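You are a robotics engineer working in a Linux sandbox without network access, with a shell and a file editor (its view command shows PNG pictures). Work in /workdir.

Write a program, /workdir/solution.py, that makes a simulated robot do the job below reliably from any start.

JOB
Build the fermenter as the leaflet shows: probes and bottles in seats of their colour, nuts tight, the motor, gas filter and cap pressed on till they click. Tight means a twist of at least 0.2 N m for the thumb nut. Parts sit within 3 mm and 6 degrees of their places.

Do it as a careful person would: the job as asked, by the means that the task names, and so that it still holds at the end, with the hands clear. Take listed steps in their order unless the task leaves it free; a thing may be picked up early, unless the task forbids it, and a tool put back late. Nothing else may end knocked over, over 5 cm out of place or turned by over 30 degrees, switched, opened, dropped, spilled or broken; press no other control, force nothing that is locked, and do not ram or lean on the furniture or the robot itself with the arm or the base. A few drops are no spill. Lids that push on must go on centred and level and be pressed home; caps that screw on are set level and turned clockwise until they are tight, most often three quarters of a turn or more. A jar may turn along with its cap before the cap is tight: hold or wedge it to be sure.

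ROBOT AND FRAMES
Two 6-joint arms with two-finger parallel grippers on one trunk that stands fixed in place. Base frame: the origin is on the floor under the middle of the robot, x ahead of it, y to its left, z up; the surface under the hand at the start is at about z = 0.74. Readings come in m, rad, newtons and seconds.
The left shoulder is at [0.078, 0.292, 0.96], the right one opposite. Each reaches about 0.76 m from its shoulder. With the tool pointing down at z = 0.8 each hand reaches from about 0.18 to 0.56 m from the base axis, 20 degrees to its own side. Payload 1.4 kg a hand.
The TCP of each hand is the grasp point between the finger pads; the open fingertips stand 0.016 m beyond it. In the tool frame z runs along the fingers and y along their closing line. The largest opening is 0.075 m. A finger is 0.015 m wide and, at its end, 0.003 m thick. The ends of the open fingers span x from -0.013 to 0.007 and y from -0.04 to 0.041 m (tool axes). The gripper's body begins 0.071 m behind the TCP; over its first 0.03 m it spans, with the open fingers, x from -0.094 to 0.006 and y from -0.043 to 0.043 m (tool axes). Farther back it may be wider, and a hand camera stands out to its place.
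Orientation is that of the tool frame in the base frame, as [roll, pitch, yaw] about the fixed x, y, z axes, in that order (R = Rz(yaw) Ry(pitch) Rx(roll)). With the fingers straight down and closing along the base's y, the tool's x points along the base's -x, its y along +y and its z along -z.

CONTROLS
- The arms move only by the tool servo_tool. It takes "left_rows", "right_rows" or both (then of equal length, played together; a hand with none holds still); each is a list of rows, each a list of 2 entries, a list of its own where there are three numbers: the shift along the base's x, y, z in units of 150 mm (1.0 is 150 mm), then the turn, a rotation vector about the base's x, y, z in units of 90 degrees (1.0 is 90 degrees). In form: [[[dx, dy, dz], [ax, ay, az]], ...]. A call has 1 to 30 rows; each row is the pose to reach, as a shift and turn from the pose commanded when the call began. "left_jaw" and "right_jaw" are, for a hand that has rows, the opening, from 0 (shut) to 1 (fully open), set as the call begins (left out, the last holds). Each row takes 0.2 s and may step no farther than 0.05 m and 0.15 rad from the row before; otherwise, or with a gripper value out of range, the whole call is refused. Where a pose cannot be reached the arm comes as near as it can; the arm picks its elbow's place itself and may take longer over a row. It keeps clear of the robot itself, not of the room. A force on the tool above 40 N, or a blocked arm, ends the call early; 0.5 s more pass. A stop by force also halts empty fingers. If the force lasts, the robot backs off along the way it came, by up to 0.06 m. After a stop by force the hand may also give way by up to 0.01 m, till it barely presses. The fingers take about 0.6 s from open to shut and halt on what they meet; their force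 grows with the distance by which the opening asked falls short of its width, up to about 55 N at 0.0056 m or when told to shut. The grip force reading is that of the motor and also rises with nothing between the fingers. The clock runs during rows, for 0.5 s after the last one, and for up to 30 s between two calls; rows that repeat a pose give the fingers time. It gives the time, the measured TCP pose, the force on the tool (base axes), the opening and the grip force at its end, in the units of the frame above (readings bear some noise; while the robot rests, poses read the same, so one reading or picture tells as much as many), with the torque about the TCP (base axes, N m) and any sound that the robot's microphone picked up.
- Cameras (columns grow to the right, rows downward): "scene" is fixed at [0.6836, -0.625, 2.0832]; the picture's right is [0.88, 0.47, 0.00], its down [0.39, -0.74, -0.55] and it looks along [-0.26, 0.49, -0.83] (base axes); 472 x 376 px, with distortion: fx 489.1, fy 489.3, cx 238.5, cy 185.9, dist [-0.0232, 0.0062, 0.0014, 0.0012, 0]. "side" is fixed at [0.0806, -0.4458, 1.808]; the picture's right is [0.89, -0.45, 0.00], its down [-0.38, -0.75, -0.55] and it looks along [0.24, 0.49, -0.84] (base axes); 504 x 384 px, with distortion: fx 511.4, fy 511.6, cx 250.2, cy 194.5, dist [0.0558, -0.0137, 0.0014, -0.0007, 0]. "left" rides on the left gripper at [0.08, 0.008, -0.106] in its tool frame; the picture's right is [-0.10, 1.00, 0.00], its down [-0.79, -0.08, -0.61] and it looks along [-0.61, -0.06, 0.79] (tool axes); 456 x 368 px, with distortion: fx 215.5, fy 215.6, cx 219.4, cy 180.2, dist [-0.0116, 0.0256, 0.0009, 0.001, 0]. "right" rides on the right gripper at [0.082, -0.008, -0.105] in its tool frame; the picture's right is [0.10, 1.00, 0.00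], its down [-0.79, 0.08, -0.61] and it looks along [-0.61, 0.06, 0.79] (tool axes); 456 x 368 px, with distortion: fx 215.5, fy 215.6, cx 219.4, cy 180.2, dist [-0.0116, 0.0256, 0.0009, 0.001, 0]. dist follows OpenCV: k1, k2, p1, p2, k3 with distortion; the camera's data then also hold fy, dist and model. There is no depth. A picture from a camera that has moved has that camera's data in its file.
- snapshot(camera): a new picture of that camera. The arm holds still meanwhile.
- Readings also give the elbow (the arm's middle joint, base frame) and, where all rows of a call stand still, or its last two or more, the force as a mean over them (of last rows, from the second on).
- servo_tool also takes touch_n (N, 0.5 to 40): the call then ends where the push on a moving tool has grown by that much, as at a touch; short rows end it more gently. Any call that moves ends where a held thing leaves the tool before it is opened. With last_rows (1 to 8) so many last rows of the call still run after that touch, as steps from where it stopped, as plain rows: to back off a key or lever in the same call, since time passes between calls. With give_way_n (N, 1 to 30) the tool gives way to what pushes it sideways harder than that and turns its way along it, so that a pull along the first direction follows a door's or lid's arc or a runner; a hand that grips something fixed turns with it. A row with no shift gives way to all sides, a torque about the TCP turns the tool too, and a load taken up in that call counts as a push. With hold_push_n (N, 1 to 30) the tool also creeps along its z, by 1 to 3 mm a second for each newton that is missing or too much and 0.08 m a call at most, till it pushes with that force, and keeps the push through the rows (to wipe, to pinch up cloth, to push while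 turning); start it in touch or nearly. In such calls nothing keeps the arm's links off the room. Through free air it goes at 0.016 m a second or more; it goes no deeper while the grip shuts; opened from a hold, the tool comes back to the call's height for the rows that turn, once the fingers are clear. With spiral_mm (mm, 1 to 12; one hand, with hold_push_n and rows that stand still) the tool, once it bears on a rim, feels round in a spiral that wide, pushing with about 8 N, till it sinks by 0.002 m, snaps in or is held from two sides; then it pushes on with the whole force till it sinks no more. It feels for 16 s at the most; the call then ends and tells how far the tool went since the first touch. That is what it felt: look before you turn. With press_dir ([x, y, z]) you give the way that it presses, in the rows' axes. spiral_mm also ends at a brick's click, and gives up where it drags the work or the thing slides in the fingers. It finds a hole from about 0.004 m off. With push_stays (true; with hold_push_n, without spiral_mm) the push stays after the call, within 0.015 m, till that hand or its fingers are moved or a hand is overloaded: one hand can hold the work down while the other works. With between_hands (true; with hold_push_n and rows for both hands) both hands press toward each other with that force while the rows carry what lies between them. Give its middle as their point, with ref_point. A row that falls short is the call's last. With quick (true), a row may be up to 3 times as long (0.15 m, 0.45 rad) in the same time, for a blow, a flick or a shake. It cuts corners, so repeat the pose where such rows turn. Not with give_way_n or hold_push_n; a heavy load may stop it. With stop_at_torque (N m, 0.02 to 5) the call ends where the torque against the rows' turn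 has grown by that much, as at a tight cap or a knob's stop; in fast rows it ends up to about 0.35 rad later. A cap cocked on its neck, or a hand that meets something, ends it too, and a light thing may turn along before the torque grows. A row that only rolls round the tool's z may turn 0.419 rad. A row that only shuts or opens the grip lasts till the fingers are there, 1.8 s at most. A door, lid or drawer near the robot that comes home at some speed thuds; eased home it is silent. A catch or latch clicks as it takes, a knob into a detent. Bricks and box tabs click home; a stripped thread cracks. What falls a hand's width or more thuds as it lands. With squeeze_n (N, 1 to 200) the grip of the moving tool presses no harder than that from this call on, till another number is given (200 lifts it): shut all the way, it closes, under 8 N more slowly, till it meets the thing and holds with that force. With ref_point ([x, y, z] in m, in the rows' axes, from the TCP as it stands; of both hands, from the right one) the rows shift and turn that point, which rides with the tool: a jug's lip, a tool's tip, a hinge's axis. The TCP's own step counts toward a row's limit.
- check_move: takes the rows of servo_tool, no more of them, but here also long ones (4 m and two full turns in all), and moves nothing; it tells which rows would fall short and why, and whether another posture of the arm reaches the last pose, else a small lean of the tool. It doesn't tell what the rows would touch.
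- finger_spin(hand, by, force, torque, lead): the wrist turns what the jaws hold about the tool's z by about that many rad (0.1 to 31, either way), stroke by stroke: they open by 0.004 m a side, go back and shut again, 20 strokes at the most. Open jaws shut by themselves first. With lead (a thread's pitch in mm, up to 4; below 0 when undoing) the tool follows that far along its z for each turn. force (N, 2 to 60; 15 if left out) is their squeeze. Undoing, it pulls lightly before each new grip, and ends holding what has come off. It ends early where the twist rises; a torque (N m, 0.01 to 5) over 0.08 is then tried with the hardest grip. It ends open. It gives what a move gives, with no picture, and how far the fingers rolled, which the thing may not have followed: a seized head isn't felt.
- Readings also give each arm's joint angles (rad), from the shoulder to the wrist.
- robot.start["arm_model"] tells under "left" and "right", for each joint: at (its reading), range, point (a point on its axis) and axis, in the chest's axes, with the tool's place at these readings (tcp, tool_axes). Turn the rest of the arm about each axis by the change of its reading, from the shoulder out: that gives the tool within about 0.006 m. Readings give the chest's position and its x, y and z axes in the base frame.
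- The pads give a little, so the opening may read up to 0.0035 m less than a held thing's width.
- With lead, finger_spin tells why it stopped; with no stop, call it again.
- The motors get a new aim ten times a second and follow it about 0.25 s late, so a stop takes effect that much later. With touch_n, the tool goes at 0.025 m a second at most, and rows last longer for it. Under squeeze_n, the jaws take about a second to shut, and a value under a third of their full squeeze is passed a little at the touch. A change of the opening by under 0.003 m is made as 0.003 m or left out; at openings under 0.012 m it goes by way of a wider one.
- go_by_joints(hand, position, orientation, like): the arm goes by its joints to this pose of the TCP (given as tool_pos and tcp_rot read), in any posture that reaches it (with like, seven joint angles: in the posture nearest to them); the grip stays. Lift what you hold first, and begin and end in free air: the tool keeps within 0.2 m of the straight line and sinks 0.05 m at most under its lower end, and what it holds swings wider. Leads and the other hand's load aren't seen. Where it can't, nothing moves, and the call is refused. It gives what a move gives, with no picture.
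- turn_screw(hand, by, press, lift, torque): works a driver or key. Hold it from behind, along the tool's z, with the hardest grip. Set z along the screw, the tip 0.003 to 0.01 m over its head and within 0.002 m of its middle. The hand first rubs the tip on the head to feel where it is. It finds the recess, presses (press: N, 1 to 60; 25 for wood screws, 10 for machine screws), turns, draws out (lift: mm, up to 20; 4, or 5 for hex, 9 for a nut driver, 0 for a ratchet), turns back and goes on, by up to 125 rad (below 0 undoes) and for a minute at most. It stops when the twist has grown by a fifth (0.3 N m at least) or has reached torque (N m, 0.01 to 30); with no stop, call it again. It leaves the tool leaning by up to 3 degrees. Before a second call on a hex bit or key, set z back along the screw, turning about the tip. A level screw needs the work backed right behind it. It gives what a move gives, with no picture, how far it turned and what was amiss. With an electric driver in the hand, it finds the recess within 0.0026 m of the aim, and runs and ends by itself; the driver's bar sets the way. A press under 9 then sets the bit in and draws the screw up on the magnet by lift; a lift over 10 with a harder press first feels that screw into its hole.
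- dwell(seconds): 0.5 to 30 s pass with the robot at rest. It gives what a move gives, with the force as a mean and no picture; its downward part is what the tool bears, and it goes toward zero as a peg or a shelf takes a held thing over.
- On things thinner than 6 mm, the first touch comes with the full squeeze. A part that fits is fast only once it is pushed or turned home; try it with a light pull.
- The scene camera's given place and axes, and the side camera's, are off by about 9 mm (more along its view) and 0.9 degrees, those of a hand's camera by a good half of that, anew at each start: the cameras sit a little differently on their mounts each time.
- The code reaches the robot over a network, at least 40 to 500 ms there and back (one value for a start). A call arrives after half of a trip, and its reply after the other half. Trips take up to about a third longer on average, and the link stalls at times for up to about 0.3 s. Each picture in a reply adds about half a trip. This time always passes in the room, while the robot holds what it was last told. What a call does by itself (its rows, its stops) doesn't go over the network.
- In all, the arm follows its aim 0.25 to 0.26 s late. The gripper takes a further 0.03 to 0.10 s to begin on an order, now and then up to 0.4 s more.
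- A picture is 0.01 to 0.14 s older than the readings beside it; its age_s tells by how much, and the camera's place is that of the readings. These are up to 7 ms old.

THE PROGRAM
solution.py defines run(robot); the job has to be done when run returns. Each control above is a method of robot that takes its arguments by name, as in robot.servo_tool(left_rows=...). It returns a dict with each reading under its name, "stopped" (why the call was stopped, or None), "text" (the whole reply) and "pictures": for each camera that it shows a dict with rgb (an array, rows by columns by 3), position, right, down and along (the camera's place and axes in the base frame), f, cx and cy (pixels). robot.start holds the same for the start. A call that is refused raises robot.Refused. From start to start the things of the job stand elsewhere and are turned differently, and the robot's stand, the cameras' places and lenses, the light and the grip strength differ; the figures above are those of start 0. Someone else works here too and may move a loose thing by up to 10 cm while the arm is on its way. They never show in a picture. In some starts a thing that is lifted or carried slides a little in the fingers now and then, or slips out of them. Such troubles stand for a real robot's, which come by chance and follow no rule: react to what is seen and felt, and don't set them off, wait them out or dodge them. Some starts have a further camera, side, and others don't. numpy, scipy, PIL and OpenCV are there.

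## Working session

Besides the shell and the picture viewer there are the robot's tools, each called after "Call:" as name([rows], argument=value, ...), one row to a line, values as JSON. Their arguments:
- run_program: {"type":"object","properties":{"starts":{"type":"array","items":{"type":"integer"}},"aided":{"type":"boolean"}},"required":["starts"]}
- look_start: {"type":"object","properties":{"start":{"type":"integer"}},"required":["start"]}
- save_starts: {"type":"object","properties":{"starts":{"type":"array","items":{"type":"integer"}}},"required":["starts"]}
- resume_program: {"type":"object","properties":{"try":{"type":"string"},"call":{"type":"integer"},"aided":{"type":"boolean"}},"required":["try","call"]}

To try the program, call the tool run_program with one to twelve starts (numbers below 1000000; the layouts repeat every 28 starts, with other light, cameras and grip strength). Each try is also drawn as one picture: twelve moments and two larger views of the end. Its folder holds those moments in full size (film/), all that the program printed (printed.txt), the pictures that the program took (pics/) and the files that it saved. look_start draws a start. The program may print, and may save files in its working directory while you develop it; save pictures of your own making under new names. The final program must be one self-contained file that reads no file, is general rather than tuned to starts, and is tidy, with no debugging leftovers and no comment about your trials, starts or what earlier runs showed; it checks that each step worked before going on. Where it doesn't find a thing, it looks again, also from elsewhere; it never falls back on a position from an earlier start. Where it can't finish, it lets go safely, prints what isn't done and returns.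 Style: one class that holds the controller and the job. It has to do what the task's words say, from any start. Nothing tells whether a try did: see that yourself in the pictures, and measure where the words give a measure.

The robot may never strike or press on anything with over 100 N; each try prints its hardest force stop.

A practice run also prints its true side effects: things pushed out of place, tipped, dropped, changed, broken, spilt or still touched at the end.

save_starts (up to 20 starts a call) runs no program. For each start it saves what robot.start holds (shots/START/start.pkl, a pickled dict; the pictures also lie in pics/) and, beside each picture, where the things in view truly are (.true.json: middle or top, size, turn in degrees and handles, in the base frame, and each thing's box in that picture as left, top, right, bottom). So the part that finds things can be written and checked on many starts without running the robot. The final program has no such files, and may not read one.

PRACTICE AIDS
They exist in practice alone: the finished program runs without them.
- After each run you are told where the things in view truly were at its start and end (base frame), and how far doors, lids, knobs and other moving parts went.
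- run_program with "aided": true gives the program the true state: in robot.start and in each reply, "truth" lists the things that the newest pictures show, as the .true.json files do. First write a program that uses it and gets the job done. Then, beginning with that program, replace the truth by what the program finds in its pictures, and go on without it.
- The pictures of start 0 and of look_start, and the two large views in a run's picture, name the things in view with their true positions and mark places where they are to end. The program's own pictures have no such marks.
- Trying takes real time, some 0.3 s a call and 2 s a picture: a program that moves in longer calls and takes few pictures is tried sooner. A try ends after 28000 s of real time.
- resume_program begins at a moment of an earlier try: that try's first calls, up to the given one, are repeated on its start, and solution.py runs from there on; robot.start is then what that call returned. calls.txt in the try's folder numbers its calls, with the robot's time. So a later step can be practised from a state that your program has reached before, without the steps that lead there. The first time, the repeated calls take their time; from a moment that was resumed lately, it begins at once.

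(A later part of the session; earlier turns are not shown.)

View /workdir/v/a.png

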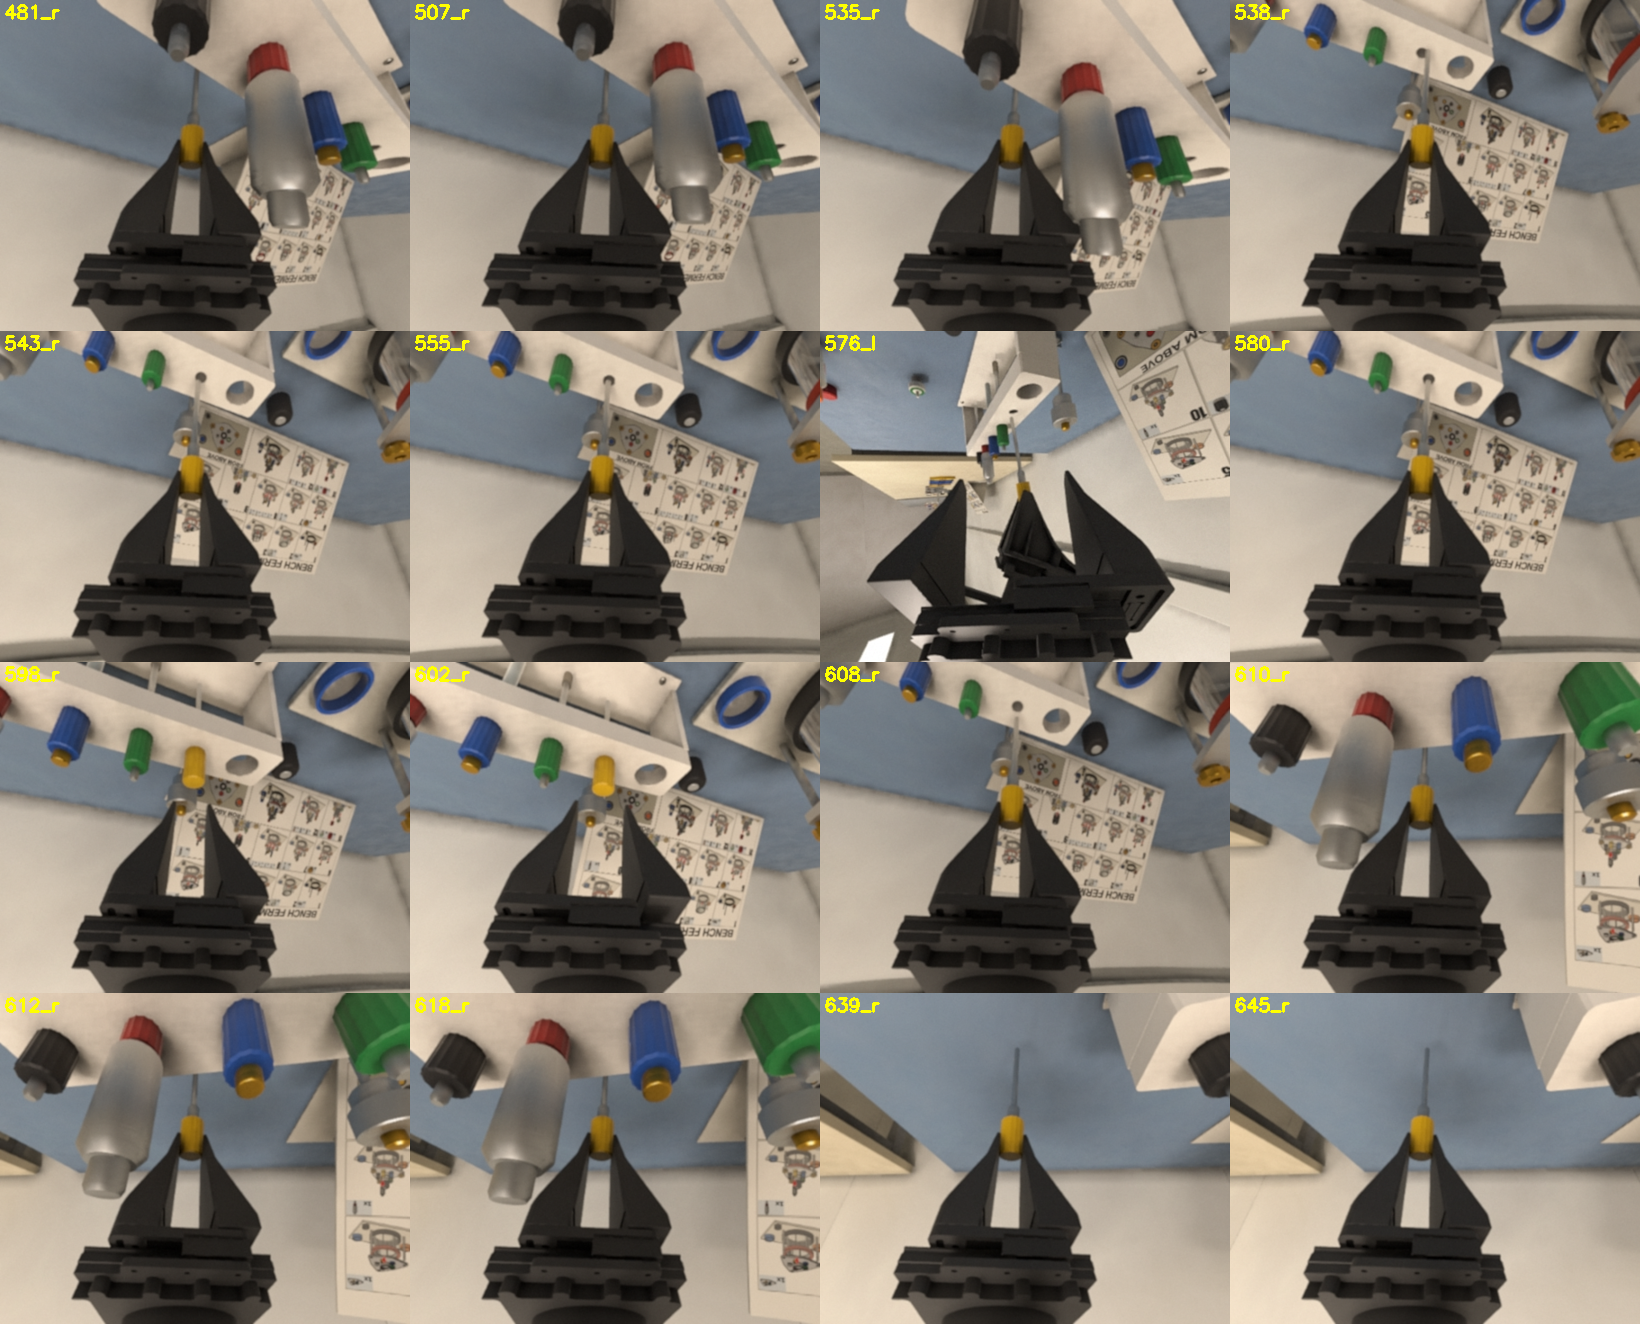

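```bash
cd /workdir && cat src/g_motion.py src/h_search.py
```

```text
    # ------------------------------------------------------------ moving an arm

    def play(self, arm, aims, opening=None, **options):
        """Sends joint aims as rows of tool poses."""
        if arm.calls_in_step is None:
            self.fall_in_step(arm)
        aims = np.clip(aims, arm.chain.low, arm.chain.high)
        aims = even_rows(arm.chain, [arm.aim, *aims], (140 if options.get("quick") else 47) * MM)
        if opening is not None:
            options[arm.name + "_jaw"] = float(np.clip(opening / FULL_OPENING, 0, 1))
        arm.parked = False
        for batch in np.array_split(aims, (len(aims) + 29) // 30):
            start, tools = forward(arm.chain, arm.aim), forward(arm.chain, batch)
            shifts, turns = tools[:, :3, 3] - start[:3, 3], rotation_vector(tools @ inverse(start))
            options[arm.name + "_rows"] = np.stack([shifts / 0.15, turns / (90 * DEG)], 1).tolist()
            reply = self.robot.servo_tool(**options)
            self.read(reply)
            arm.aim, arm.calls_in_step = batch[-1], arm.calls_in_step + 1
            if reply["stopped"] or any("out of reach" in key for key in reply):
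                arm.calls_in_step = None
                if "force" in str(reply["stopped"]):
                    self.unsettle()
                require(not reply["stopped"], reply["stopped"])
                break

    def fall_in_step(self, arm):
        """Rows count from the commanded pose, which is never read, so now and then it is set to a known one."""
        arm.aim, arm.calls_in_step = np.clip(self.aims_for(arm, arm.joints), arm.chain.low, arm.chain.high), 0
        tool = forward(arm.chain, arm.aim)
        angles = Rotation.from_matrix(tool[:3, :3]).as_euler("xyz")
        try:
            self.read(self.robot.go_by_joints(hand=arm.name, position=tool[:3, 3].tolist(),
                                              orientation=angles.tolist(), like=np.insert(arm.aim, 2, 0).tolist()))
        except self.robot.Refused:
            arm.calls_in_step = CALLS_IN_STEP

    def aims_for(self, arm, joints, ways=0.0, push=0.0):
        """Where the soft joints are aimed so as to bear what is held, push down, and slide some ways."""
        weight, middle = 0.0, PINCH
        if arm.held:
            weight, middle = arm.held.part.weight, apply(arm.held.local, UP * arm.held.shape.centre[2])
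        strain = (weight - push) * joint_rates(arm.chain, joints, middle)[..., 2] / STIFFNESS
        levers = joint_rates(arm.chain, joints, HAND_MIDDLE)[..., 2]
        lag = (FRICTION_LAG + LAG_PER_LEVER * abs(levers)) * (1 + weight / 25) * np.where(ways > 0, *arm.drag)
        return joints + strain + DROOP_PER_LEVER * levers + ways * lag

    def glide(self, arm, path, stride, opening=None, free=True):
        """Follows a path of joint angles with each aim ahead by its joint's friction, which free moves measure."""
        rows = even_rows(arm.chain, [arm.joints, *path], stride)
        steps = np.diff([arm.joints, *rows], axis=0)
        aims, rest = self.aims_for(arm, rows, np.clip(steps / 0.0008, -1, 1)), self.aims_for(arm, rows[-1])
        self.play(arm, [*aims, aims[-1], aims[-1], rest], opening)
        if free and len(rows) > 2:
            steady = np.array([(steps[-3:] > 0.004).all(0), (steps[-3:] < -0.004).all(0)])
            short = np.clip((rows[-1] - arm.joints) / (aims[-1] - rest + 1e-9), -0.4, 0.4)
            arm.drag = np.clip(arm.drag + (0.1 if arm.held else 0.3) * short * steady, 0.3, 2)

    def slide(self, arm, goal, stride=10 * MM, opening=None, free=True):
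        """Moves the tool straight to a pose."""
        start = frame_of(arm.tool)
        move = inverse(start) @ goal
        shares = np.linspace(0, 1, int(length(move[:3, 3]) / stride) + 2)[1:]
        tools = np.array([start @ pose(share * move[:3, 3], share * rotation_vector(move)) for share in shares])
        self.glide(arm, self.joints_for(arm, tools), 1.2 * stride, opening, free)

    def steer(self, arm, miss, tolerance, joints=WRIST[:2]):
        """Nudges wrist joints, which yield smoothly to short pulses, till a function of the tool pose is near zero."""
        for count in range(8):
            misses = np.array([miss(tool) for tool in self.tools_at(arm, arm.joints + 1e-3 * np.eye(7, 6))])
            if length(misses[6]) < tolerance * (1 + count / 8):
                break
            wanted, before = np.zeros(6), arm.joints
            wanted[joints] = np.clip(np.linalg.solve((misses[joints] - misses[6]).T, -1e-3 * misses[6]), -0.04, 0.04)
            ways = np.sign(wanted) * (abs(wanted) > min(2 * tolerance, 0.9 * abs(wanted).max()))
            pulse = ways * (abs(wanted) / 0.7 + np.where(ways > 0, *arm.breakaway))
            self.play(arm, self.aims_for(arm, before) + np.outer((1, 1, 0.3), pulse))
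            short = np.clip(1.1 * (wanted - arm.joints + before) * ways, -0.005, 0.005)
            arm.breakaway = np.clip(arm.breakaway + short * [ways > 0, ways < 0], 0.001, 0.03)

    def set_jaws(self, arm, opening, squeeze=200):
        """Moves the fingers while the arm rests without strain."""
        self.play(arm, [arm.joints] * (8 if opening == 0 else 4), opening, squeeze_n=squeeze)

    def bystanders(self, arm):
        """The shape and the pose of the other arm, if that stays where it is because it holds a part."""
        for other in self.arms:
            if other.held and other is not arm:
                tool, points = frame_of(other.tool), hand_points(other.opening, other.mount)[0]
                moves, (x, _, z) = link_moves(other.chain, other.joints)[ELBOW:], points.T / MM
                pieces = [apply(inverse(tool) @ move, link) for move, link in zip(moves, other.sleeves)]
                pieces += [points[z > -40], points[(z < -35) & (x < 7)], points[x > 7]]
                yield make_shape(blocks=[(piece / MM, "void") for piece in pieces]), tool

    def reliefs(self, without=None, fitted=(), extras=()):
        """Height maps of what stands on the table, as it is now or once some more parts are fitted."""
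        things = [thing for thing in self.things if (thing.known or thing in fitted) and thing is not without
                  and all(thing is not arm.held for arm in self.arms)]
        for thing in things:
            frame = self.final_frame(thing) if thing in fitted else frame_of(thing)
            if abs((frame - thing.top_frame) * (0.1, 0.1, 0.1, 1)).max() > 0.5 * MM:
                thing.top, thing.top_frame = top_view(thing.shape, frame), frame
        return reliefs_of([thing.top for thing in things] + [top_view(*extra) for extra in extras])

    def hazard(self, arm, joints, opening, reliefs, passing=False):
        """The cost of how near the arm comes to things, at each of some joint angles."""
        points, shares = hand_points(opening, arm.mount)
        tools, moves = self.tools_at(arm, joints), link_moves(arm.chain, joints)
        cost = crowding(reliefs, scatter(tools, points), 1.0 if passing else shares)
        links = [scatter(arm.stand.local @ move, link) for move, link in zip(moves[ELBOW:], arm.sleeves)]
        cost += crowding(reliefs, np.hstack(links))
        near = np.flatnonzero(tools[:, 0, 3] < 0.33)
        as_read = scatter(moves[-1][near] @ arm.chain.tool, points)
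        room = (abs(as_read - TRUNK_MIDDLE) - TRUNK_GUARD).max(2).min(1)
        cost[near] += np.where(room < 0, CROWDING_COST[-1], np.interp(room, (0, 15 * MM), (6, 0)))
        if not passing:
            cost += np.minimum(crowding(reliefs, scatter(tools, SIGHT_LINE)) / 10, 2.5)
        elif arm.held:
            cost += crowding(reliefs, scatter(tools @ arm.held.local, arm.held.shape.skin))
        return cost

    def awkwardness(self, arm, tools, opening, reliefs, passing=False):
        """The cost of tool poses, for the joints and for what stands near; infinite where one won't do."""
        joints = self.joints_for(arm, tools)
        room = joint_room(arm.chain, joints)
        cost = np.where(room > 0.04, 5 * np.clip(1 - room / 0.25, 0, 1) ** 2, np.inf)
        cost += 4 * (joints[:, 4] - np.pi / 2) ** 2
        for snag in self.snags:
            cost += 20 * (abs((tools - snag) * (1, 1, 1, 10)).max((1, 2)) < 0.15)
        for batch in np.array_split(np.flatnonzero(room > 0.04), len(tools) // 300 + 1):
            if len(batch):
                cost[batch] += self.hazard(arm, joints[batch], opening, reliefs, passing)
        return np.where(cost < CROWDING_COST[-1], cost, np.inf)

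    def travel(self, arm, goal, opening=None):
        """Takes the tool up, across and down to a pose, with an idle other arm out of the way."""
        for other in self.arms:
            if other is not arm and not other.held:
                self.park(other)
        self.cross(arm, goal, opening)
        if length((frame_of(arm.tool) - goal)[:3, 3]) > 30 * MM:
            self.cross(arm, goal, opening)
        require(length((frame_of(arm.tool) - goal)[:3, 3]) < 40 * MM, "the arm fell short")

    def park(self, arm):
        if not arm.parked:
            side = np.sign(arm.chain.points[0, 1])
            self.cross(arm, pose((0.22, 0.56 * side, 1.04)) @ pointing(side, 0.3))
            arm.parked = True

    def ladder(self, arm, tool, opening, reliefs):
        """Joint angles that lift the tool in steps, with the hazard up to each. The steps go aside from what
        stands close, and lean the tool outward where reach runs short."""
        rungs, hazards = [self.joints_for(arm, tool)], [0]
        while tool[2, 3] < 1.2:
            foot = apply(tool @ arm.held.local, (0, 0, 0)) if arm.held else tool[:3, 3]
            across = unit(np.cross(UP, foot - arm.chain.points[0]))
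            tools = RUNGS[:, None] @ hinge(across, -np.arange(0, 20, 2) * DEG, foot) @ tool
            within = joint_room(arm.chain, self.joints_for(arm, tools)) > 0.04
            ways = np.flatnonzero(within.any(1))
            if not len(ways):
                break
            tools = tools[ways, within.argmax(1)[ways]]
            joints = self.joints_for(arm, tools)
            costs = self.hazard(arm, joints, opening, reliefs, True) + np.where(ways, 0.5, 0.02)
            tool = tools[costs.argmin()]
            rungs.append(joints[costs.argmin()])
            hazards.append(hazards[-1] + costs.min())
        return np.array(rungs), hazards

    def check_reach(self, arm, goal, tolerance):
        nearest = self.tools_at(arm, np.clip(self.joints_for(arm, goal), arm.chain.low, arm.chain.high))
        require(length((nearest - goal)[:3, 3]) < tolerance, "it is out of reach")

    def cross(self, arm, goal, opening=None):
        if arm.calls_in_step is None or arm.calls_in_step >= CALLS_IN_STEP:
            self.fall_in_step(arm)
        self.check_reach(arm, goal, 25 * MM)
        arm.breakaway = np.full((2, 6), 0.009 + 0.001 * (arm.held.part.weight if arm.held else 0))
        start, reliefs, width = frame_of(arm.tool), self.reliefs(extras=self.bystanders(arm)), opening or arm.opening
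        (up, climb), (down, descent) = self.ladder(arm, start, width, reliefs), self.ladder(arm, goal, width, reliefs)
        routes = {}
        for height in np.arange(min(start[2, 3], goal[2, 3]), 1.25, RUNG):
            i, j = (int(np.clip(round((height - tool[2, 3]) / RUNG), 0, len(rungs) - 1))
                    for tool, rungs in ((start, up), (goal, down)))
            hazard = self.hazard(arm, even_rows(arm.chain, [up[i], down[j]], 12 * MM), width, reliefs, True)
            routes[i, j] = climb[i] + 5 * hazard.sum() + descent[j]
            if not hazard.any():
                break
        i, j = min(routes, key=routes.get)
        self.glide(arm, [*up[1:i + 1], *down[j::-1]], 35 * MM, opening)

    # ------------------------------------------------------------ finding things

    def best_view(self, arm, spots, wanted, earlier=(), low=0.98):
        """The high pose, unlike some earlier ones, that shows most of the wanted spots, and how well it shows each."""
        count, shoulder = 900, arm.chain.points[0]
        bearing, radius, height, twist, tilt = self.random.uniform((-1.3, 0.2, low, -1.7, -0.3),
                                                                   (1.3, 0.5, low + 0.08, 1.7, 0.6), (count, 5)).T
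        tools = pointing(bearing + twist, tilt) @ hinge((1, 0, 0), self.random.uniform(-0.4, 0.4, count))
        tools[:, :3, 3] = np.c_[shoulder[0] + radius * np.cos(bearing), shoulder[1] + radius * np.sin(bearing), height]
        reliefs = self.reliefs()
        tools = tools[self.awkwardness(arm, tools, FULL_OPENING, reliefs, True) < 2.5]
        shown = visibility(tools @ arm.camera.local, spots, reliefs[..., 0])
        gain = shown @ wanted
        for joints in earlier:
            gain *= np.minimum(length((self.joints_for(arm, tools) - joints) * (1, 1, 1, 1, 2, 1)), 1.5)
        return tools[gain.argmax()], shown[gain.argmax()]

    def inspect(self, thing, unlike=None, point=None):
        """Takes a close, slanting look at a thing or a point of it, from across some earlier view."""
        middle = apply(frame_of(thing), thing.shape.centre if point is None else point)
        top = np.r_[middle[:2], max(heights_at(self.reliefs()[..., 3], middle), middle[2])]
        heading, tilt, roll, distance = self.random.uniform((-2.8, 0.1, -0.5, 0.05), (2.8, 0.9, 0.5, 0.22), (900, 4)).T
        tools = pose(middle) @ pointing(heading, tilt) @ hinge((1, 0, 0), roll)
        tools[:, :3, 3] -= tools[:, :3, 2] * (distance + thing.shape.reach)[:, None]
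        cameras, arms = tools @ self.arms[0].camera.local, [arm for arm in self.arms if not arm.held]
        sides, shown = unit(cameras[:, :3, 3] - middle), visibility(cameras, top[None], self.reliefs(thing)[..., 0])
        costs = 25 * distance + 12 * abs(sides[:, 2] - 0.5) - 20 * shown[:, 0]
        if unlike:
            costs -= 9 * length(np.cross(sides, unit(unlike.camera[:3, 3] - middle)))
        costs = costs + [self.awkwardness(arm, tools, FULL_OPENING, self.reliefs(extras=self.bystanders(arm)), True)
                         + arm.parked for arm in arms]
        require(np.isfinite(costs.min()), "no camera can get near it")
        side, best = np.unravel_index(costs.argmin(), costs.shape)
        self.travel(arms[side], tools[best], FULL_OPENING)
        return self.look(arms[side])

    def keep(self, view, sought=None):
        """Keeps a view for finding things, tied to the base."""
        view.open, view.anchor = open_table(view, self.scene(view, sought)), inverse(frame_of(self.base)) @ view.camera
        self.views = self.views[-19:] + [view]

    def observe_fingers(self, arm, view):
        fingers, palm = view.hand
        rates, spread = self.spread_in_view(arm, arm.tool, frame_of(arm.tool))
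        spread += doubt(0.2, 3)
        fit = fit_shape(view, fingers, frame_of(arm.tool), spread, [(palm, frame_of(arm.tool))])
        if fit.support > 0.5:
            self.correct(rates, spread, fit)
            view.camera, view.tool = frame_of(arm.camera), inverse(arm.camera.local)

    def calibrate(self, arm):
        """Learns an arm's errors from views of its own fingers and of the base."""
        spots, earlier = np.mgrid[-0.1:0.11:0.04, -0.14:0.15:0.04, 0.05:0.06].reshape(3, -1).T, []
        for _ in range(14):
            middle = frame_of(self.base)[:3, 3] if self.base.known else (0.38, self.random.uniform(0, 0.2), TABLE_Z)
            self.travel(arm, self.best_view(arm, middle + spots, np.ones(len(spots)), earlier)[0], FULL_OPENING)
            view = self.look(arm)
            self.observe_fingers(arm, view)
            if not self.base.known:
                self.keep(view)
                if self.locate(self.base):
                    self.observe(arm, view, self.base)
                self.base.known, self.views = self.base.seen, []
            if self.base.seen:
                self.observe(arm, view, self.trunk)
                self.keep(view)
                earlier.append(arm.joints)
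            if len(earlier) == 4:
                return
        raise RuntimeError("the base is not to be seen")

    def weigh(self, thing, parent, frame, spread):
        """Fits a thing near a pose to the kept views. Returns a sighting, scored by how well they bear it out."""
        given, trust, evidence, count = spread, 0, 0, 0
        for view in sorted(self.views, key=lambda view: remoteness(view, thing.shape, frame)):
            if remoteness(view, thing.shape, frame) > 0.5 or count == (4 if thing.part else 8):
                break
            to_thing = adjoint(inverse(frame))
            unsure = spread + (doubt(1.2, 4) if self.base.known else to_thing @ view.spread @ to_thing.T)
            fit = fit_shape(view, thing.shape, frame, unsure, self.scene(view, thing))
            trust, evidence = trust + fit.support * fit.evidence, evidence + fit.evidence
            count += fit.evidence > 0
            if fit.support > 0.4:
                gain = spread @ inverse(np.eye(6) + fit.information @ unsure)
                frame = frame @ pose(*(gain @ fit.pull).reshape(2, 3))
                spread = spread - 0.8 * gain @ fit.information @ spread
            if count == 2 and trust < 0.1 * evidence:
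                break
        return Record(score=trust / (evidence + 4), trust=trust, parent=parent, frame=frame, spread=given)

    def candidates(self, thing):
        """Poses at which a thing may be, with the node that each rests on and how unsure it is."""
        part = thing.part
        if part and thing.parent and (part.parent == "base" or self.named(part.parent).placed):
            home = self.home_berth(thing)
            yield home.parent, frame_of(home), doubt((2, 2, 4), (40, 40, 0), pose(thing.shape.centre))
        if part and part.hangs and self.rack.known:
            for berth in self.rack_berths(thing):
                yield self.rack, frame_of(berth), doubt((1, 1, 0.3), (15, 15, 0), pose(UP * part.hangs))
        taken, reach = self.reliefs(self.trunk)[..., 0] > TABLE_Z + MM, (5, 5, 0.2) if part else (15, 25, 0)
        if thing is self.leaflet:
            taken[:map_cells(apply(frame_of(self.base), self.base.shape.high))[0]] = True
        for attitude in [np.eye(4)] + (part.lies if part else []):
            lying, sway = abs(attitude[2, 2]) < 0.9, 1.3 / thing.shape.reach
            headings = np.arange(-24, 25, 3) if not part else np.arange(0, 360, 6 if lying or part.keyed else 360)
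            turn = (0, sway, max(60, 5 * sway)) if lying else (0, 0, 60 * (len(headings) > 1))
            spread = doubt(reach, turn, inverse(attitude))
            for frame in likely_places(self.views, thing.shape, attitude, headings * DEG, taken, 5):
                yield self.base if self.base.known else None, frame, spread

    def tumbles(self, thing, frame):
        """The ways in which a thing can rest on a level surface at about a pose, as candidates."""
        middle = apply(frame, thing.shape.centre)
        ceiling = np.clip(middle[2] - 4 * MM, TABLE_Z + MM, heights_at(self.reliefs()[..., 2], middle) + 5 * MM)
        spot = pose((*middle[:2], LEVELS[LEVELS < ceiling].max()))
        for attitude in [np.eye(4)] + thing.part.lies:
            lying = abs(attitude[2, 2]) < 0.9
            spread = doubt((3, 3, 0.3), (0, 60 * lying, 200 * lying), inverse(attitude))
            for heading in range(0, 360, 30 if lying else 360):
                yield self.base, spot @ hinge(UP, heading * DEG) @ attitude, spread

    def first_sighting(self, thing):
        """The best sighting of a thing in the rack or on the table, where it stands more likely than it lies."""
        best = Record(score=0, frame=np.eye(4))
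        for candidate in self.candidates(thing):
            best = max(best, self.weigh(thing, *candidate), key=lambda seen: seen.score * (4 + is_upright(seen.frame)))
            if best.score > 0.6 and thing is not self.leaflet:
                break
        return best

    def stray_sighting(self, thing, extent):
        """The best sighting of a thing that may have fallen any way up onto anything. Besides meeting edges
        where it should, it has to explain as many edges and pixels as any other good one does."""
        shape, frame, views = thing.shape, frame_of(thing), self.views[-7:]
        for view in views:
            expect(view, self.scene(view))
        strays = stray_poses(views, shape, [np.eye(4)] + thing.part.lies, self.reliefs()[..., 0],
                             apply(frame, shape.centre), extent, self.random)
        spread = doubt(2, 2 / shape.reach, pose(shape.centre))
        candidates = [(self.base, stray, spread) for stray in [frame, *strays]] + list(self.candidates(thing))
        for place in [frame, *strays[:1]]:
            candidates += self.tumbles(thing, place)
        sightings = [self.weigh(thing, *candidate) for candidate in candidates]
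        for sighting, decoy in itertools.product(sightings, thing.decoys):
            sighting.score *= length(apply(sighting.frame, shape.centre) - decoy) > 35 * MM or sighting.score > 0.55
        best = max(sightings, key=lambda sighting: sighting.score)
        good = [sighting for sighting in sightings if sighting.score > max(0.7 * best.score, 0.3)]
        covers = [np.sum([cover(view, shape, sighting.frame) for view in views], 0) for sighting in good]
        for sighting, (gain, area) in zip(good, covers):
            if not thing.part.wall:
                sighting.score *= np.clip(gain / max(np.max(covers, 0)[0], 0.15 * area, 1), 0, 1) ** 2
            sighting.score *= (sighting.trust / max(other.trust for other in good)) ** 0.4
            sighting.score *= 1.05 if sighting.spread is spread else 1.15
        best = max(good, key=lambda sighting: sighting.score, default=best)
        if thing.part.reversible and best.frame[:3, 2] @ (2 * UP - best.frame[:3, 3]) < 0:
            best.frame = best.frame @ hinge((1, 0, 0), np.pi, shape.centre)
        return best

    def locate(self, thing, enough=0.42, extent=0.12):
        """Looks for a thing in the kept views; for one that was lost, mainly within an extent of its last place."""
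        for view in self.views:
            view.camera = frame_of(self.base) @ view.anchor
        lost = thing.part and thing.parent
        best = self.stray_sighting(thing, extent) if lost else self.first_sighting(thing)
        thing.score, thing.hunch = best.score, best.frame[:3, 3] if best.score > 0.2 else None
        if best.score > enough:
            self.attach(thing, best.parent, inverse(frame_of(best.parent)) @ best.frame,
                        best.spread * (4 if thing is self.base else 1))
            thing.known, thing.doubted = True, bool(lost) or not is_upright(best.frame)
            thing.play = best.spread if thing.part else None
            for view in self.views:
                view.open = np.minimum(view.open, open_table(view, [(thing.shape, best.frame)]))
        return thing.known

    def locate_all(self, enough):
        for name in SEARCH_ORDER:
            for thing in self.things:
                if thing.name == name and not thing.known:
                    self.locate(thing, enough)

    def survey(self, sought, middle, extent, sharpness, limit):
        """Looks over the table from ever new places, around a point first, until some things are found."""
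        (x0, y0), (x1, y1) = WORK_AREA
        spots = np.mgrid[x0:x1:0.025, y0:y1:0.025, TABLE_Z + 0.012:1].reshape(3, -1).T
        wanted = 1 / (1 + length((spots - middle)[:, :2] / extent) ** sharpness)
        for view in self.views:
            wanted *= 1 - 0.6 * visibility(view.camera[None], spots, self.reliefs()[..., 0])[0]
        next_try = 0.45 * wanted.sum()
        for count in range(limit):
            wanted *= heights_at(self.reliefs()[..., 3], spots) < spots[:, 2] + 5 * MM
            low = 0.89 if count > 10 and count % 2 else 0.98
            offers = [(arm, *self.best_view(arm, spots, wanted, low=low)) for arm in self.arms if not arm.held]
            arm, tool, shown = max(offers, key=lambda offer: offer[2] @ wanted / (1 + offer[0].parked))
            self.travel(arm, tool, FULL_OPENING)
            self.keep(self.look(arm))
            wanted *= 1 - 0.7 * shown
            if len(self.views) > 1 and (wanted.sum() < next_try or count % 5 == 4):
                self.locate_all(max(0.45 - 0.008 * count, 0.36))
                if all(thing.known for thing in sought):
                    return
                for thing in sought:
                    if not thing.known and thing.hunch is not None:
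                        wanted[length(spots - thing.hunch).argsort()[:4]] += 0.1 * wanted.sum()
                next_try = 0.55 * wanted.sum()

    def search(self, thing):
        """Looks afresh for a thing, from where it was last known outward, and then closely at how it rests."""
        self.views, view, lost_at = [], None, frame_of(thing if thing.parent else self.base)
        if not thing.known:
            self.survey([thing], lost_at[:3, 3], 0.09 if thing.parent else 1.0, 3.5, 30)
        if not thing.known:
            thing.decoys = []
            raise RuntimeError("it is nowhere to be seen")
        self.views = self.views[-1:]
        with contextlib.suppress(RuntimeError):
            for _ in range(2):
                view = self.inspect(thing, view)
                self.keep(view, thing)
        self.lose(thing)
        if not (view and self.locate(thing, np.clip(0.86 - thing.score - 0.05 * self.whim, 0.33, 0.42), 15 * MM)):
            thing.decoys.append(apply(frame_of(thing), thing.shape.centre))
            thing.local = inverse(frame_of(self.base)) @ lost_at
            raise RuntimeError("what looked like it is something else")
        thing.doubted = False
```

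```bash
cd /workdir && cat src/a_head.py src/f_state.py; cat mk.sh; cat cfg.py; cat cov.py | head -50
```

```text
"""Builds the bench fermenter with two soft, imprecise arms.

Every part is known by its shape. The hand cameras fit these shapes to the edges in their
pictures; one Kalman filter turns the fits into the places of the parts, the way a part
sits in the fingers, and the errors of the arms and the cameras.
"""
import contextlib
import itertools
from types import SimpleNamespace as Record

import cv2
import numpy as np
from numpy.linalg import inv as inverse
from scipy.spatial import ConvexHull
from scipy.spatial.transform import Rotation

MM = 1e-3
DEG = np.pi / 180
TABLE_Z = 0.74
HANDS = ("left", "right")
UP = np.array([0.0, 0.0, 1.0])


def require(condition, complaint):
    if not condition:
        raise RuntimeError(complaint)


def cheapest(choices):
    """The choice of least cost, or None if none will do."""
    return min((choice for choice in choices if choice.cost < np.inf), key=lambda choice: choice.cost, default=None)


class Builder:
    """The controller and the job."""

    def __init__(self, robot):
        self.robot, self.troubles = robot, (RuntimeError, ValueError, robot.Refused)
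        self.random = np.random.default_rng(0)
        self.nodes, self.covariance, self.views = [], np.zeros((0, 0)), []
        self.clicked, self.whim, self.snags = False, 0, []
        self.arms = [self.add_arm(name, robot.start) for name in HANDS]
        self.read(robot.start)
        for arm in self.arms:
            arm.mount = inverse(forward(arm.chain, arm.joints)) @ camera_pose(robot.start["pictures"][arm.name])
            arm.camera.local = arm.mount
        self.things = [self.add_thing(name) for name in ("robot", "base", "rack", "leaflet")]
        self.trunk, self.base, self.rack, self.leaflet = self.things
        self.trunk.known = True
        self.attach(self.trunk, None, pose(UP * TABLE_Z), doubt((1, 1, 1), (1, 1, 2)))
        self.parts = [self.add_thing(part.name, part) for part in LEAFLET]
        self.things += self.parts

    # ------------------------------------------------------------ what is where (the Kalman filter)

    def add_node(self, parent, spread, **fields):
        node = Record(slot=slice(len(self.covariance), len(self.covariance) + 6), basis=np.eye(6), **fields)
        self.nodes.append(node)
        self.covariance = np.pad(self.covariance, (0, 6))
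        self.attach(node, parent, np.eye(4), spread)
        return node

    def add_thing(self, name, part=None):
        return self.add_node(None, 0, name=name, part=part, shape=SHAPES[name], known=False, seen=False, missed=False,
                             doubted=False, placed=False, done=False, score=0, hunch=None, decoys=[], width=None,
                             play=None, top=None, top_frame=0)

    def add_arm(self, name, start):
        """An arm is a chain of nodes, one for each kind of error, from its stand to its camera."""
        chain = make_chain(start["arm_model"][name], start["chest position"])
        stand = self.add_node(None, doubt((8, 4, 3), (5, 14, 5), pose(chain.points[0])))
        links = self.add_node(stand, doubt(12, 45))
        flange = self.add_node(links, doubt(1.5, 6))
        tool = self.add_node(flange, WOBBLE)
        camera = self.add_node(tool, doubt((4, 4, 7), 6))
        elbow, knuckle, motor = chain.points[2:5]
        sleeves = sleeve(elbow, knuckle, 38 * MM), sleeve(motor, motor + unit(motor - chain.wrist) * 58 * MM, 31 * MM)
        return Record(name=name, chain=chain, stand=stand, links=links, flange=flange, tool=tool, camera=camera,
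                      joints=chain.at, aim=chain.at, offsets=np.zeros(6), slack=np.zeros(6), held=None, grip=0,
                      sleeves=sleeves, drag=np.ones((2, 6)), breakaway=None, calls_in_step=None, parked=False)

    def attach(self, node, parent, local, spread):
        """Sets a node anew, forgetting what was known of it."""
        node.parent, node.local = parent, local
        self.covariance[node.slot] = self.covariance[:, node.slot] = 0
        self.covariance[node.slot, node.slot] = spread

    def unsettle(self):
        """After a hard push, the base may stand a little differently among the things around it."""
        for thing in self.things:
            if thing is self.base or thing.parent is self.base and not thing.placed:
                self.covariance[thing.slot, thing.slot] += doubt((4, 4, 0), (0, 0, 15))

    def rates(self, node):
        """How the errors of all nodes move one of them."""
        rates = np.zeros((6, len(self.covariance)))
        while node:
            rates[:, node.slot] = adjoint(frame_of(node)) @ node.basis
            node = node.parent
        return rates

    def bending(self, arm, joints):
        """How far the joints truly stand from their readings."""
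        return arm.offsets + arm.slack + SAG_PER_LEVER * joint_rates(arm.chain, joints, HAND_MIDDLE)[..., 2]

    def pose_links(self, arm):
        joints = arm.joints + self.bending(arm, arm.joints)
        arm.links.local = forward(arm.chain, joints)
        rates = joint_rates(arm.chain, joints, (0, 0, 0)).reshape(6, 2, 3)
        arm.links.basis = (rates @ arm.links.local[:3, :3]).reshape(6, 6).T

    def tools_at(self, arm, joints):
        bent = joints + self.bending(arm, joints)
        return arm.stand.local @ forward(arm.chain, bent) @ arm.flange.local @ arm.tool.local

    def joints_for(self, arm, tools):
        bent = backward(arm.chain, inverse(arm.stand.local) @ tools @ inverse(arm.flange.local @ arm.tool.local))
        return bent - self.bending(arm, bent - self.bending(arm, bent))

    def read(self, reply):
        """Takes in a reply's readings. What was learnt of an arm's wobble fades as it moves."""
        self.clicked |= any(sound in str(reply.get("heard")) for sound in ("snap", "click"))
        for arm in self.arms:
            reading = {key.removeprefix(arm.name + "_"): value for key, value in reply.items()}
            tool = pose(reading["tool_pos"], Rotation.from_euler("xyz", reading["tcp_rot"]).as_matrix())
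            joints = np.array(reading["joint angles"])[JOINTS]
            joints += np.clip(backward(arm.chain, tool) - joints, -0.006, 0.006)
            moved, arm.joints = joints - arm.joints, joints
            arm.slack = np.clip(arm.slack - moved, -BACKLASH, BACKLASH)
            arm.opening, arm.moment = reading["opening"], reading["moment"]
            keep, wobble = np.exp(-length(moved) / 0.8), arm.tool
            wobble.local = pose(keep * wobble.local[:3, 3], keep * rotation_vector(wobble.local))
            self.covariance[wobble.slot] *= keep
            self.covariance[:, wobble.slot] *= keep
            self.covariance[wobble.slot, wobble.slot] += (1 - keep ** 2) * WOBBLE
            self.pose_links(arm)

    def scene(self, view, without=None):
        things = [(thing.shape, frame_of(thing)) for thing in self.things if thing.known and thing is not without]
        veils = [(veil, frame_of(thing)) for veil, thing in ((TRUNK_VEIL, self.trunk), (FLOOR_VEIL, self.base))
                 if thing.known and thing is not without]
        return things + veils + view.bystanders + [(shape, view.camera @ view.tool) for shape in view.hand]

    def spread_in_view(self, arm, node, frame):
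        """How the errors of all nodes move a node against a camera, and the covariance of that."""
        rates = adjoint(inverse(frame)) @ (self.rates(node) - self.rates(arm.camera))
        return rates, rates @ self.covariance @ rates.T

    def correct(self, rates, spread, fit):
        gain = self.covariance @ rates.T @ inverse(np.eye(6) + fit.information @ spread)
        change = gain @ fit.pull
        self.covariance -= gain @ fit.information @ (rates @ self.covariance)
        self.covariance = (self.covariance + self.covariance.T) / 2
        for node in self.nodes:
            node.local = node.local @ pose(*change[node.slot].reshape(2, 3))
        for arm in self.arms:
            arm.offsets = arm.offsets + change[arm.links.slot]
            self.pose_links(arm)

    def observe(self, arm, view, thing):
        """Fits a thing to the newest view, and corrects everything by it if it shows as it should."""
        frame, others = frame_of(thing), self.scene(view, thing)
        rates, spread = self.spread_in_view(arm, thing, frame)
        distance = length(apply(frame, thing.shape.centre) - view.camera[:3, 3])
        spread += doubt(distance, distance / thing.shape.reach, pose(thing.shape.centre)) * 0.4
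        fit = fit_shape(view, thing.shape, frame, spread, others)
        if thing.play is not None and fit.evidence > 8 and (thing is arm.held or fit.support < 0.6):
            shifted = fit_shape(view, thing.shape, frame, spread + thing.play, others)
            oddness = shifted.move @ np.linalg.solve(spread + thing.play, shifted.move)
            hurdle = 0.1 + 1 / fit.evidence if thing is arm.held else 0.02 + min(0.007 * oddness, 0.1)
            if shifted.support > max(fit.support + hurdle + 1 / fit.evidence, 0.44):
                fit, spread = shifted, spread + thing.play
                self.covariance[thing.slot, thing.slot] += thing.play
        thing.seen = fit.support > 0.36 and fit.support > min(0.34 + 0.02 * fit.shift, 0.54)
        thing.missed = not thing.seen and fit.evidence > 14
        if thing.seen:
            self.correct(rates, spread, fit)
            view.camera = frame_of(arm.camera)
        return fit

    def still_picture(self, arm):
        """A picture from a hand's camera, taken anew if the arm has moved since the last readings."""
        for _ in range(3):
            picture = self.robot.snapshot(camera=arm.name)["pictures"][arm.name]
            if length((camera_pose(picture) - forward(arm.chain, arm.joints) @ arm.mount)[:3, 3]) < 1.4 * MM:
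                break
            self.read(self.robot.dwell(seconds=0.5))
        return picture

    def look(self, arm):
        """Takes a picture and corrects everything by the known things in it."""
        view = make_view(self.still_picture(arm))
        view.camera, view.tool, view.arm = frame_of(arm.camera), inverse(arm.camera.local), arm
        view.hand, view.bystanders = (finger_shape(arm.opening), palm_shape(arm.opening)), list(self.bystanders(arm))
        for thing in [self.base, self.rack, *self.parts]:
            thing.seen = thing.missed = False
            if thing.known and remoteness(view, thing.shape, frame_of(thing)) < 0.35:
                self.observe(arm, view, thing)
        view.spread = self.spread_in_view(arm, None, np.eye(4))[1]
        return view
cd /workdir; cat src/*.py > prog.py
if [ "$1" = dev ]; then (echo 'import os; os.environ["OPENBLAS_NUM_THREADS"]="1"'; cat prog.py dev.py dev2.py cfg.py) > solution.py; else cp prog.py solution.py; fi
python -c "import solution"
STOP=19; TMAX=3800
DROPS={}
def after(s): pass
def before(s): pass
@patch('bring')
def _(old,s,arm,berth,*a):
    D.drop=DROPS.get(D.start,{}).pop(s.parts.index(arm.held),None) if berth.home else None
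    return old(s,arm,berth,*a)
D.drop=None
@patch('play')
def _(old,s,arm,aims,*a,**k):
    if D.drop is None or not arm.held: return old(s,arm,aims,*a,**k)
    n=max(int(D.drop*(len(aims)-3)),1); D.drop=None; say('INJECT',arm.held.name,n,len(aims))
    old(s,arm,aims[:n]); old(s,arm,aims[n:n+3],arm.opening+.005); old(s,arm,[arm.aim]*5,0)
    raise RuntimeError('injected slip')
@patch('look_across')
def _(old,s,arm,*a):
    t=arm.held; say('PRINT across',t.name); say('ACROSS before',inb(s,t),tr(s,t)); old(s,arm,*a); say('ACROSS after',inb(s,t),tr(s,t))
"""cov.py: can the planner take a fallen part? over the table, for each resting attitude"""
import os; os.environ["OPENBLAS_NUM_THREADS"]="1"
import sys,pickle,numpy as np,multiprocessing as mp,time
import prog as P
from prog import *
cv2.setNumThreads(1)
class U(pickle.Unpickler):
    def find_class(s,m,n):
        if n=='Refused': return RuntimeError
        return getattr(P,n) if 'solution' in m or m=='__main__' else super().find_class(m,n)
def load(f):
    s=Builder.__new__(Builder); s.__dict__.update(U(open(f,'rb')).load()[0])
    for t,p in zip(s.parts,LEAFLET): t.part=p
    for t in s.things: t.shape=SHAPES[t.name]
    return s
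I=int(sys.argv[2]); s=load(f'runs/{sys.argv[1].replace("/","_start")}/state{I}.pkl'); t=s.parts[I]
XS=eval(sys.argv[3]); YS=eval(sys.argv[4]); HS=[10,55,100,145]
def job(a):
    k,x,y,h=a; F=pose((x,y,TABLE_Z),UP*h*DEG)@([np.eye(4)]+t.part.lies)[k]
    s.attach(t,s.base,inverse(frame_of(s.base))@F,0); t.known=True
    return bool(np.isfinite(s.plan(t).cost))
if __name__=='__main__':
    t0=time.time(); A=[np.eye(4)]+t.part.lies
    J=[(k,x,y,h) for k in range(len(A)) for x in XS for y in YS for h in (HS if abs(A[k][2,2])<.9 else HS[:1])]
    with mp.Pool() as p: R=dict(zip(J,p.map(job,J,4)))
    print('attitudes',[round(a[2,2],2) for a in A],'y',YS)
    for x in XS: print(x,' | '.join(' '.join(str(round(4*np.mean([R[j] for j in J if j[:3]==(k,x,y)]))) for y in YS) for k in range(len(A))))
    print(time.time()-t0)
```

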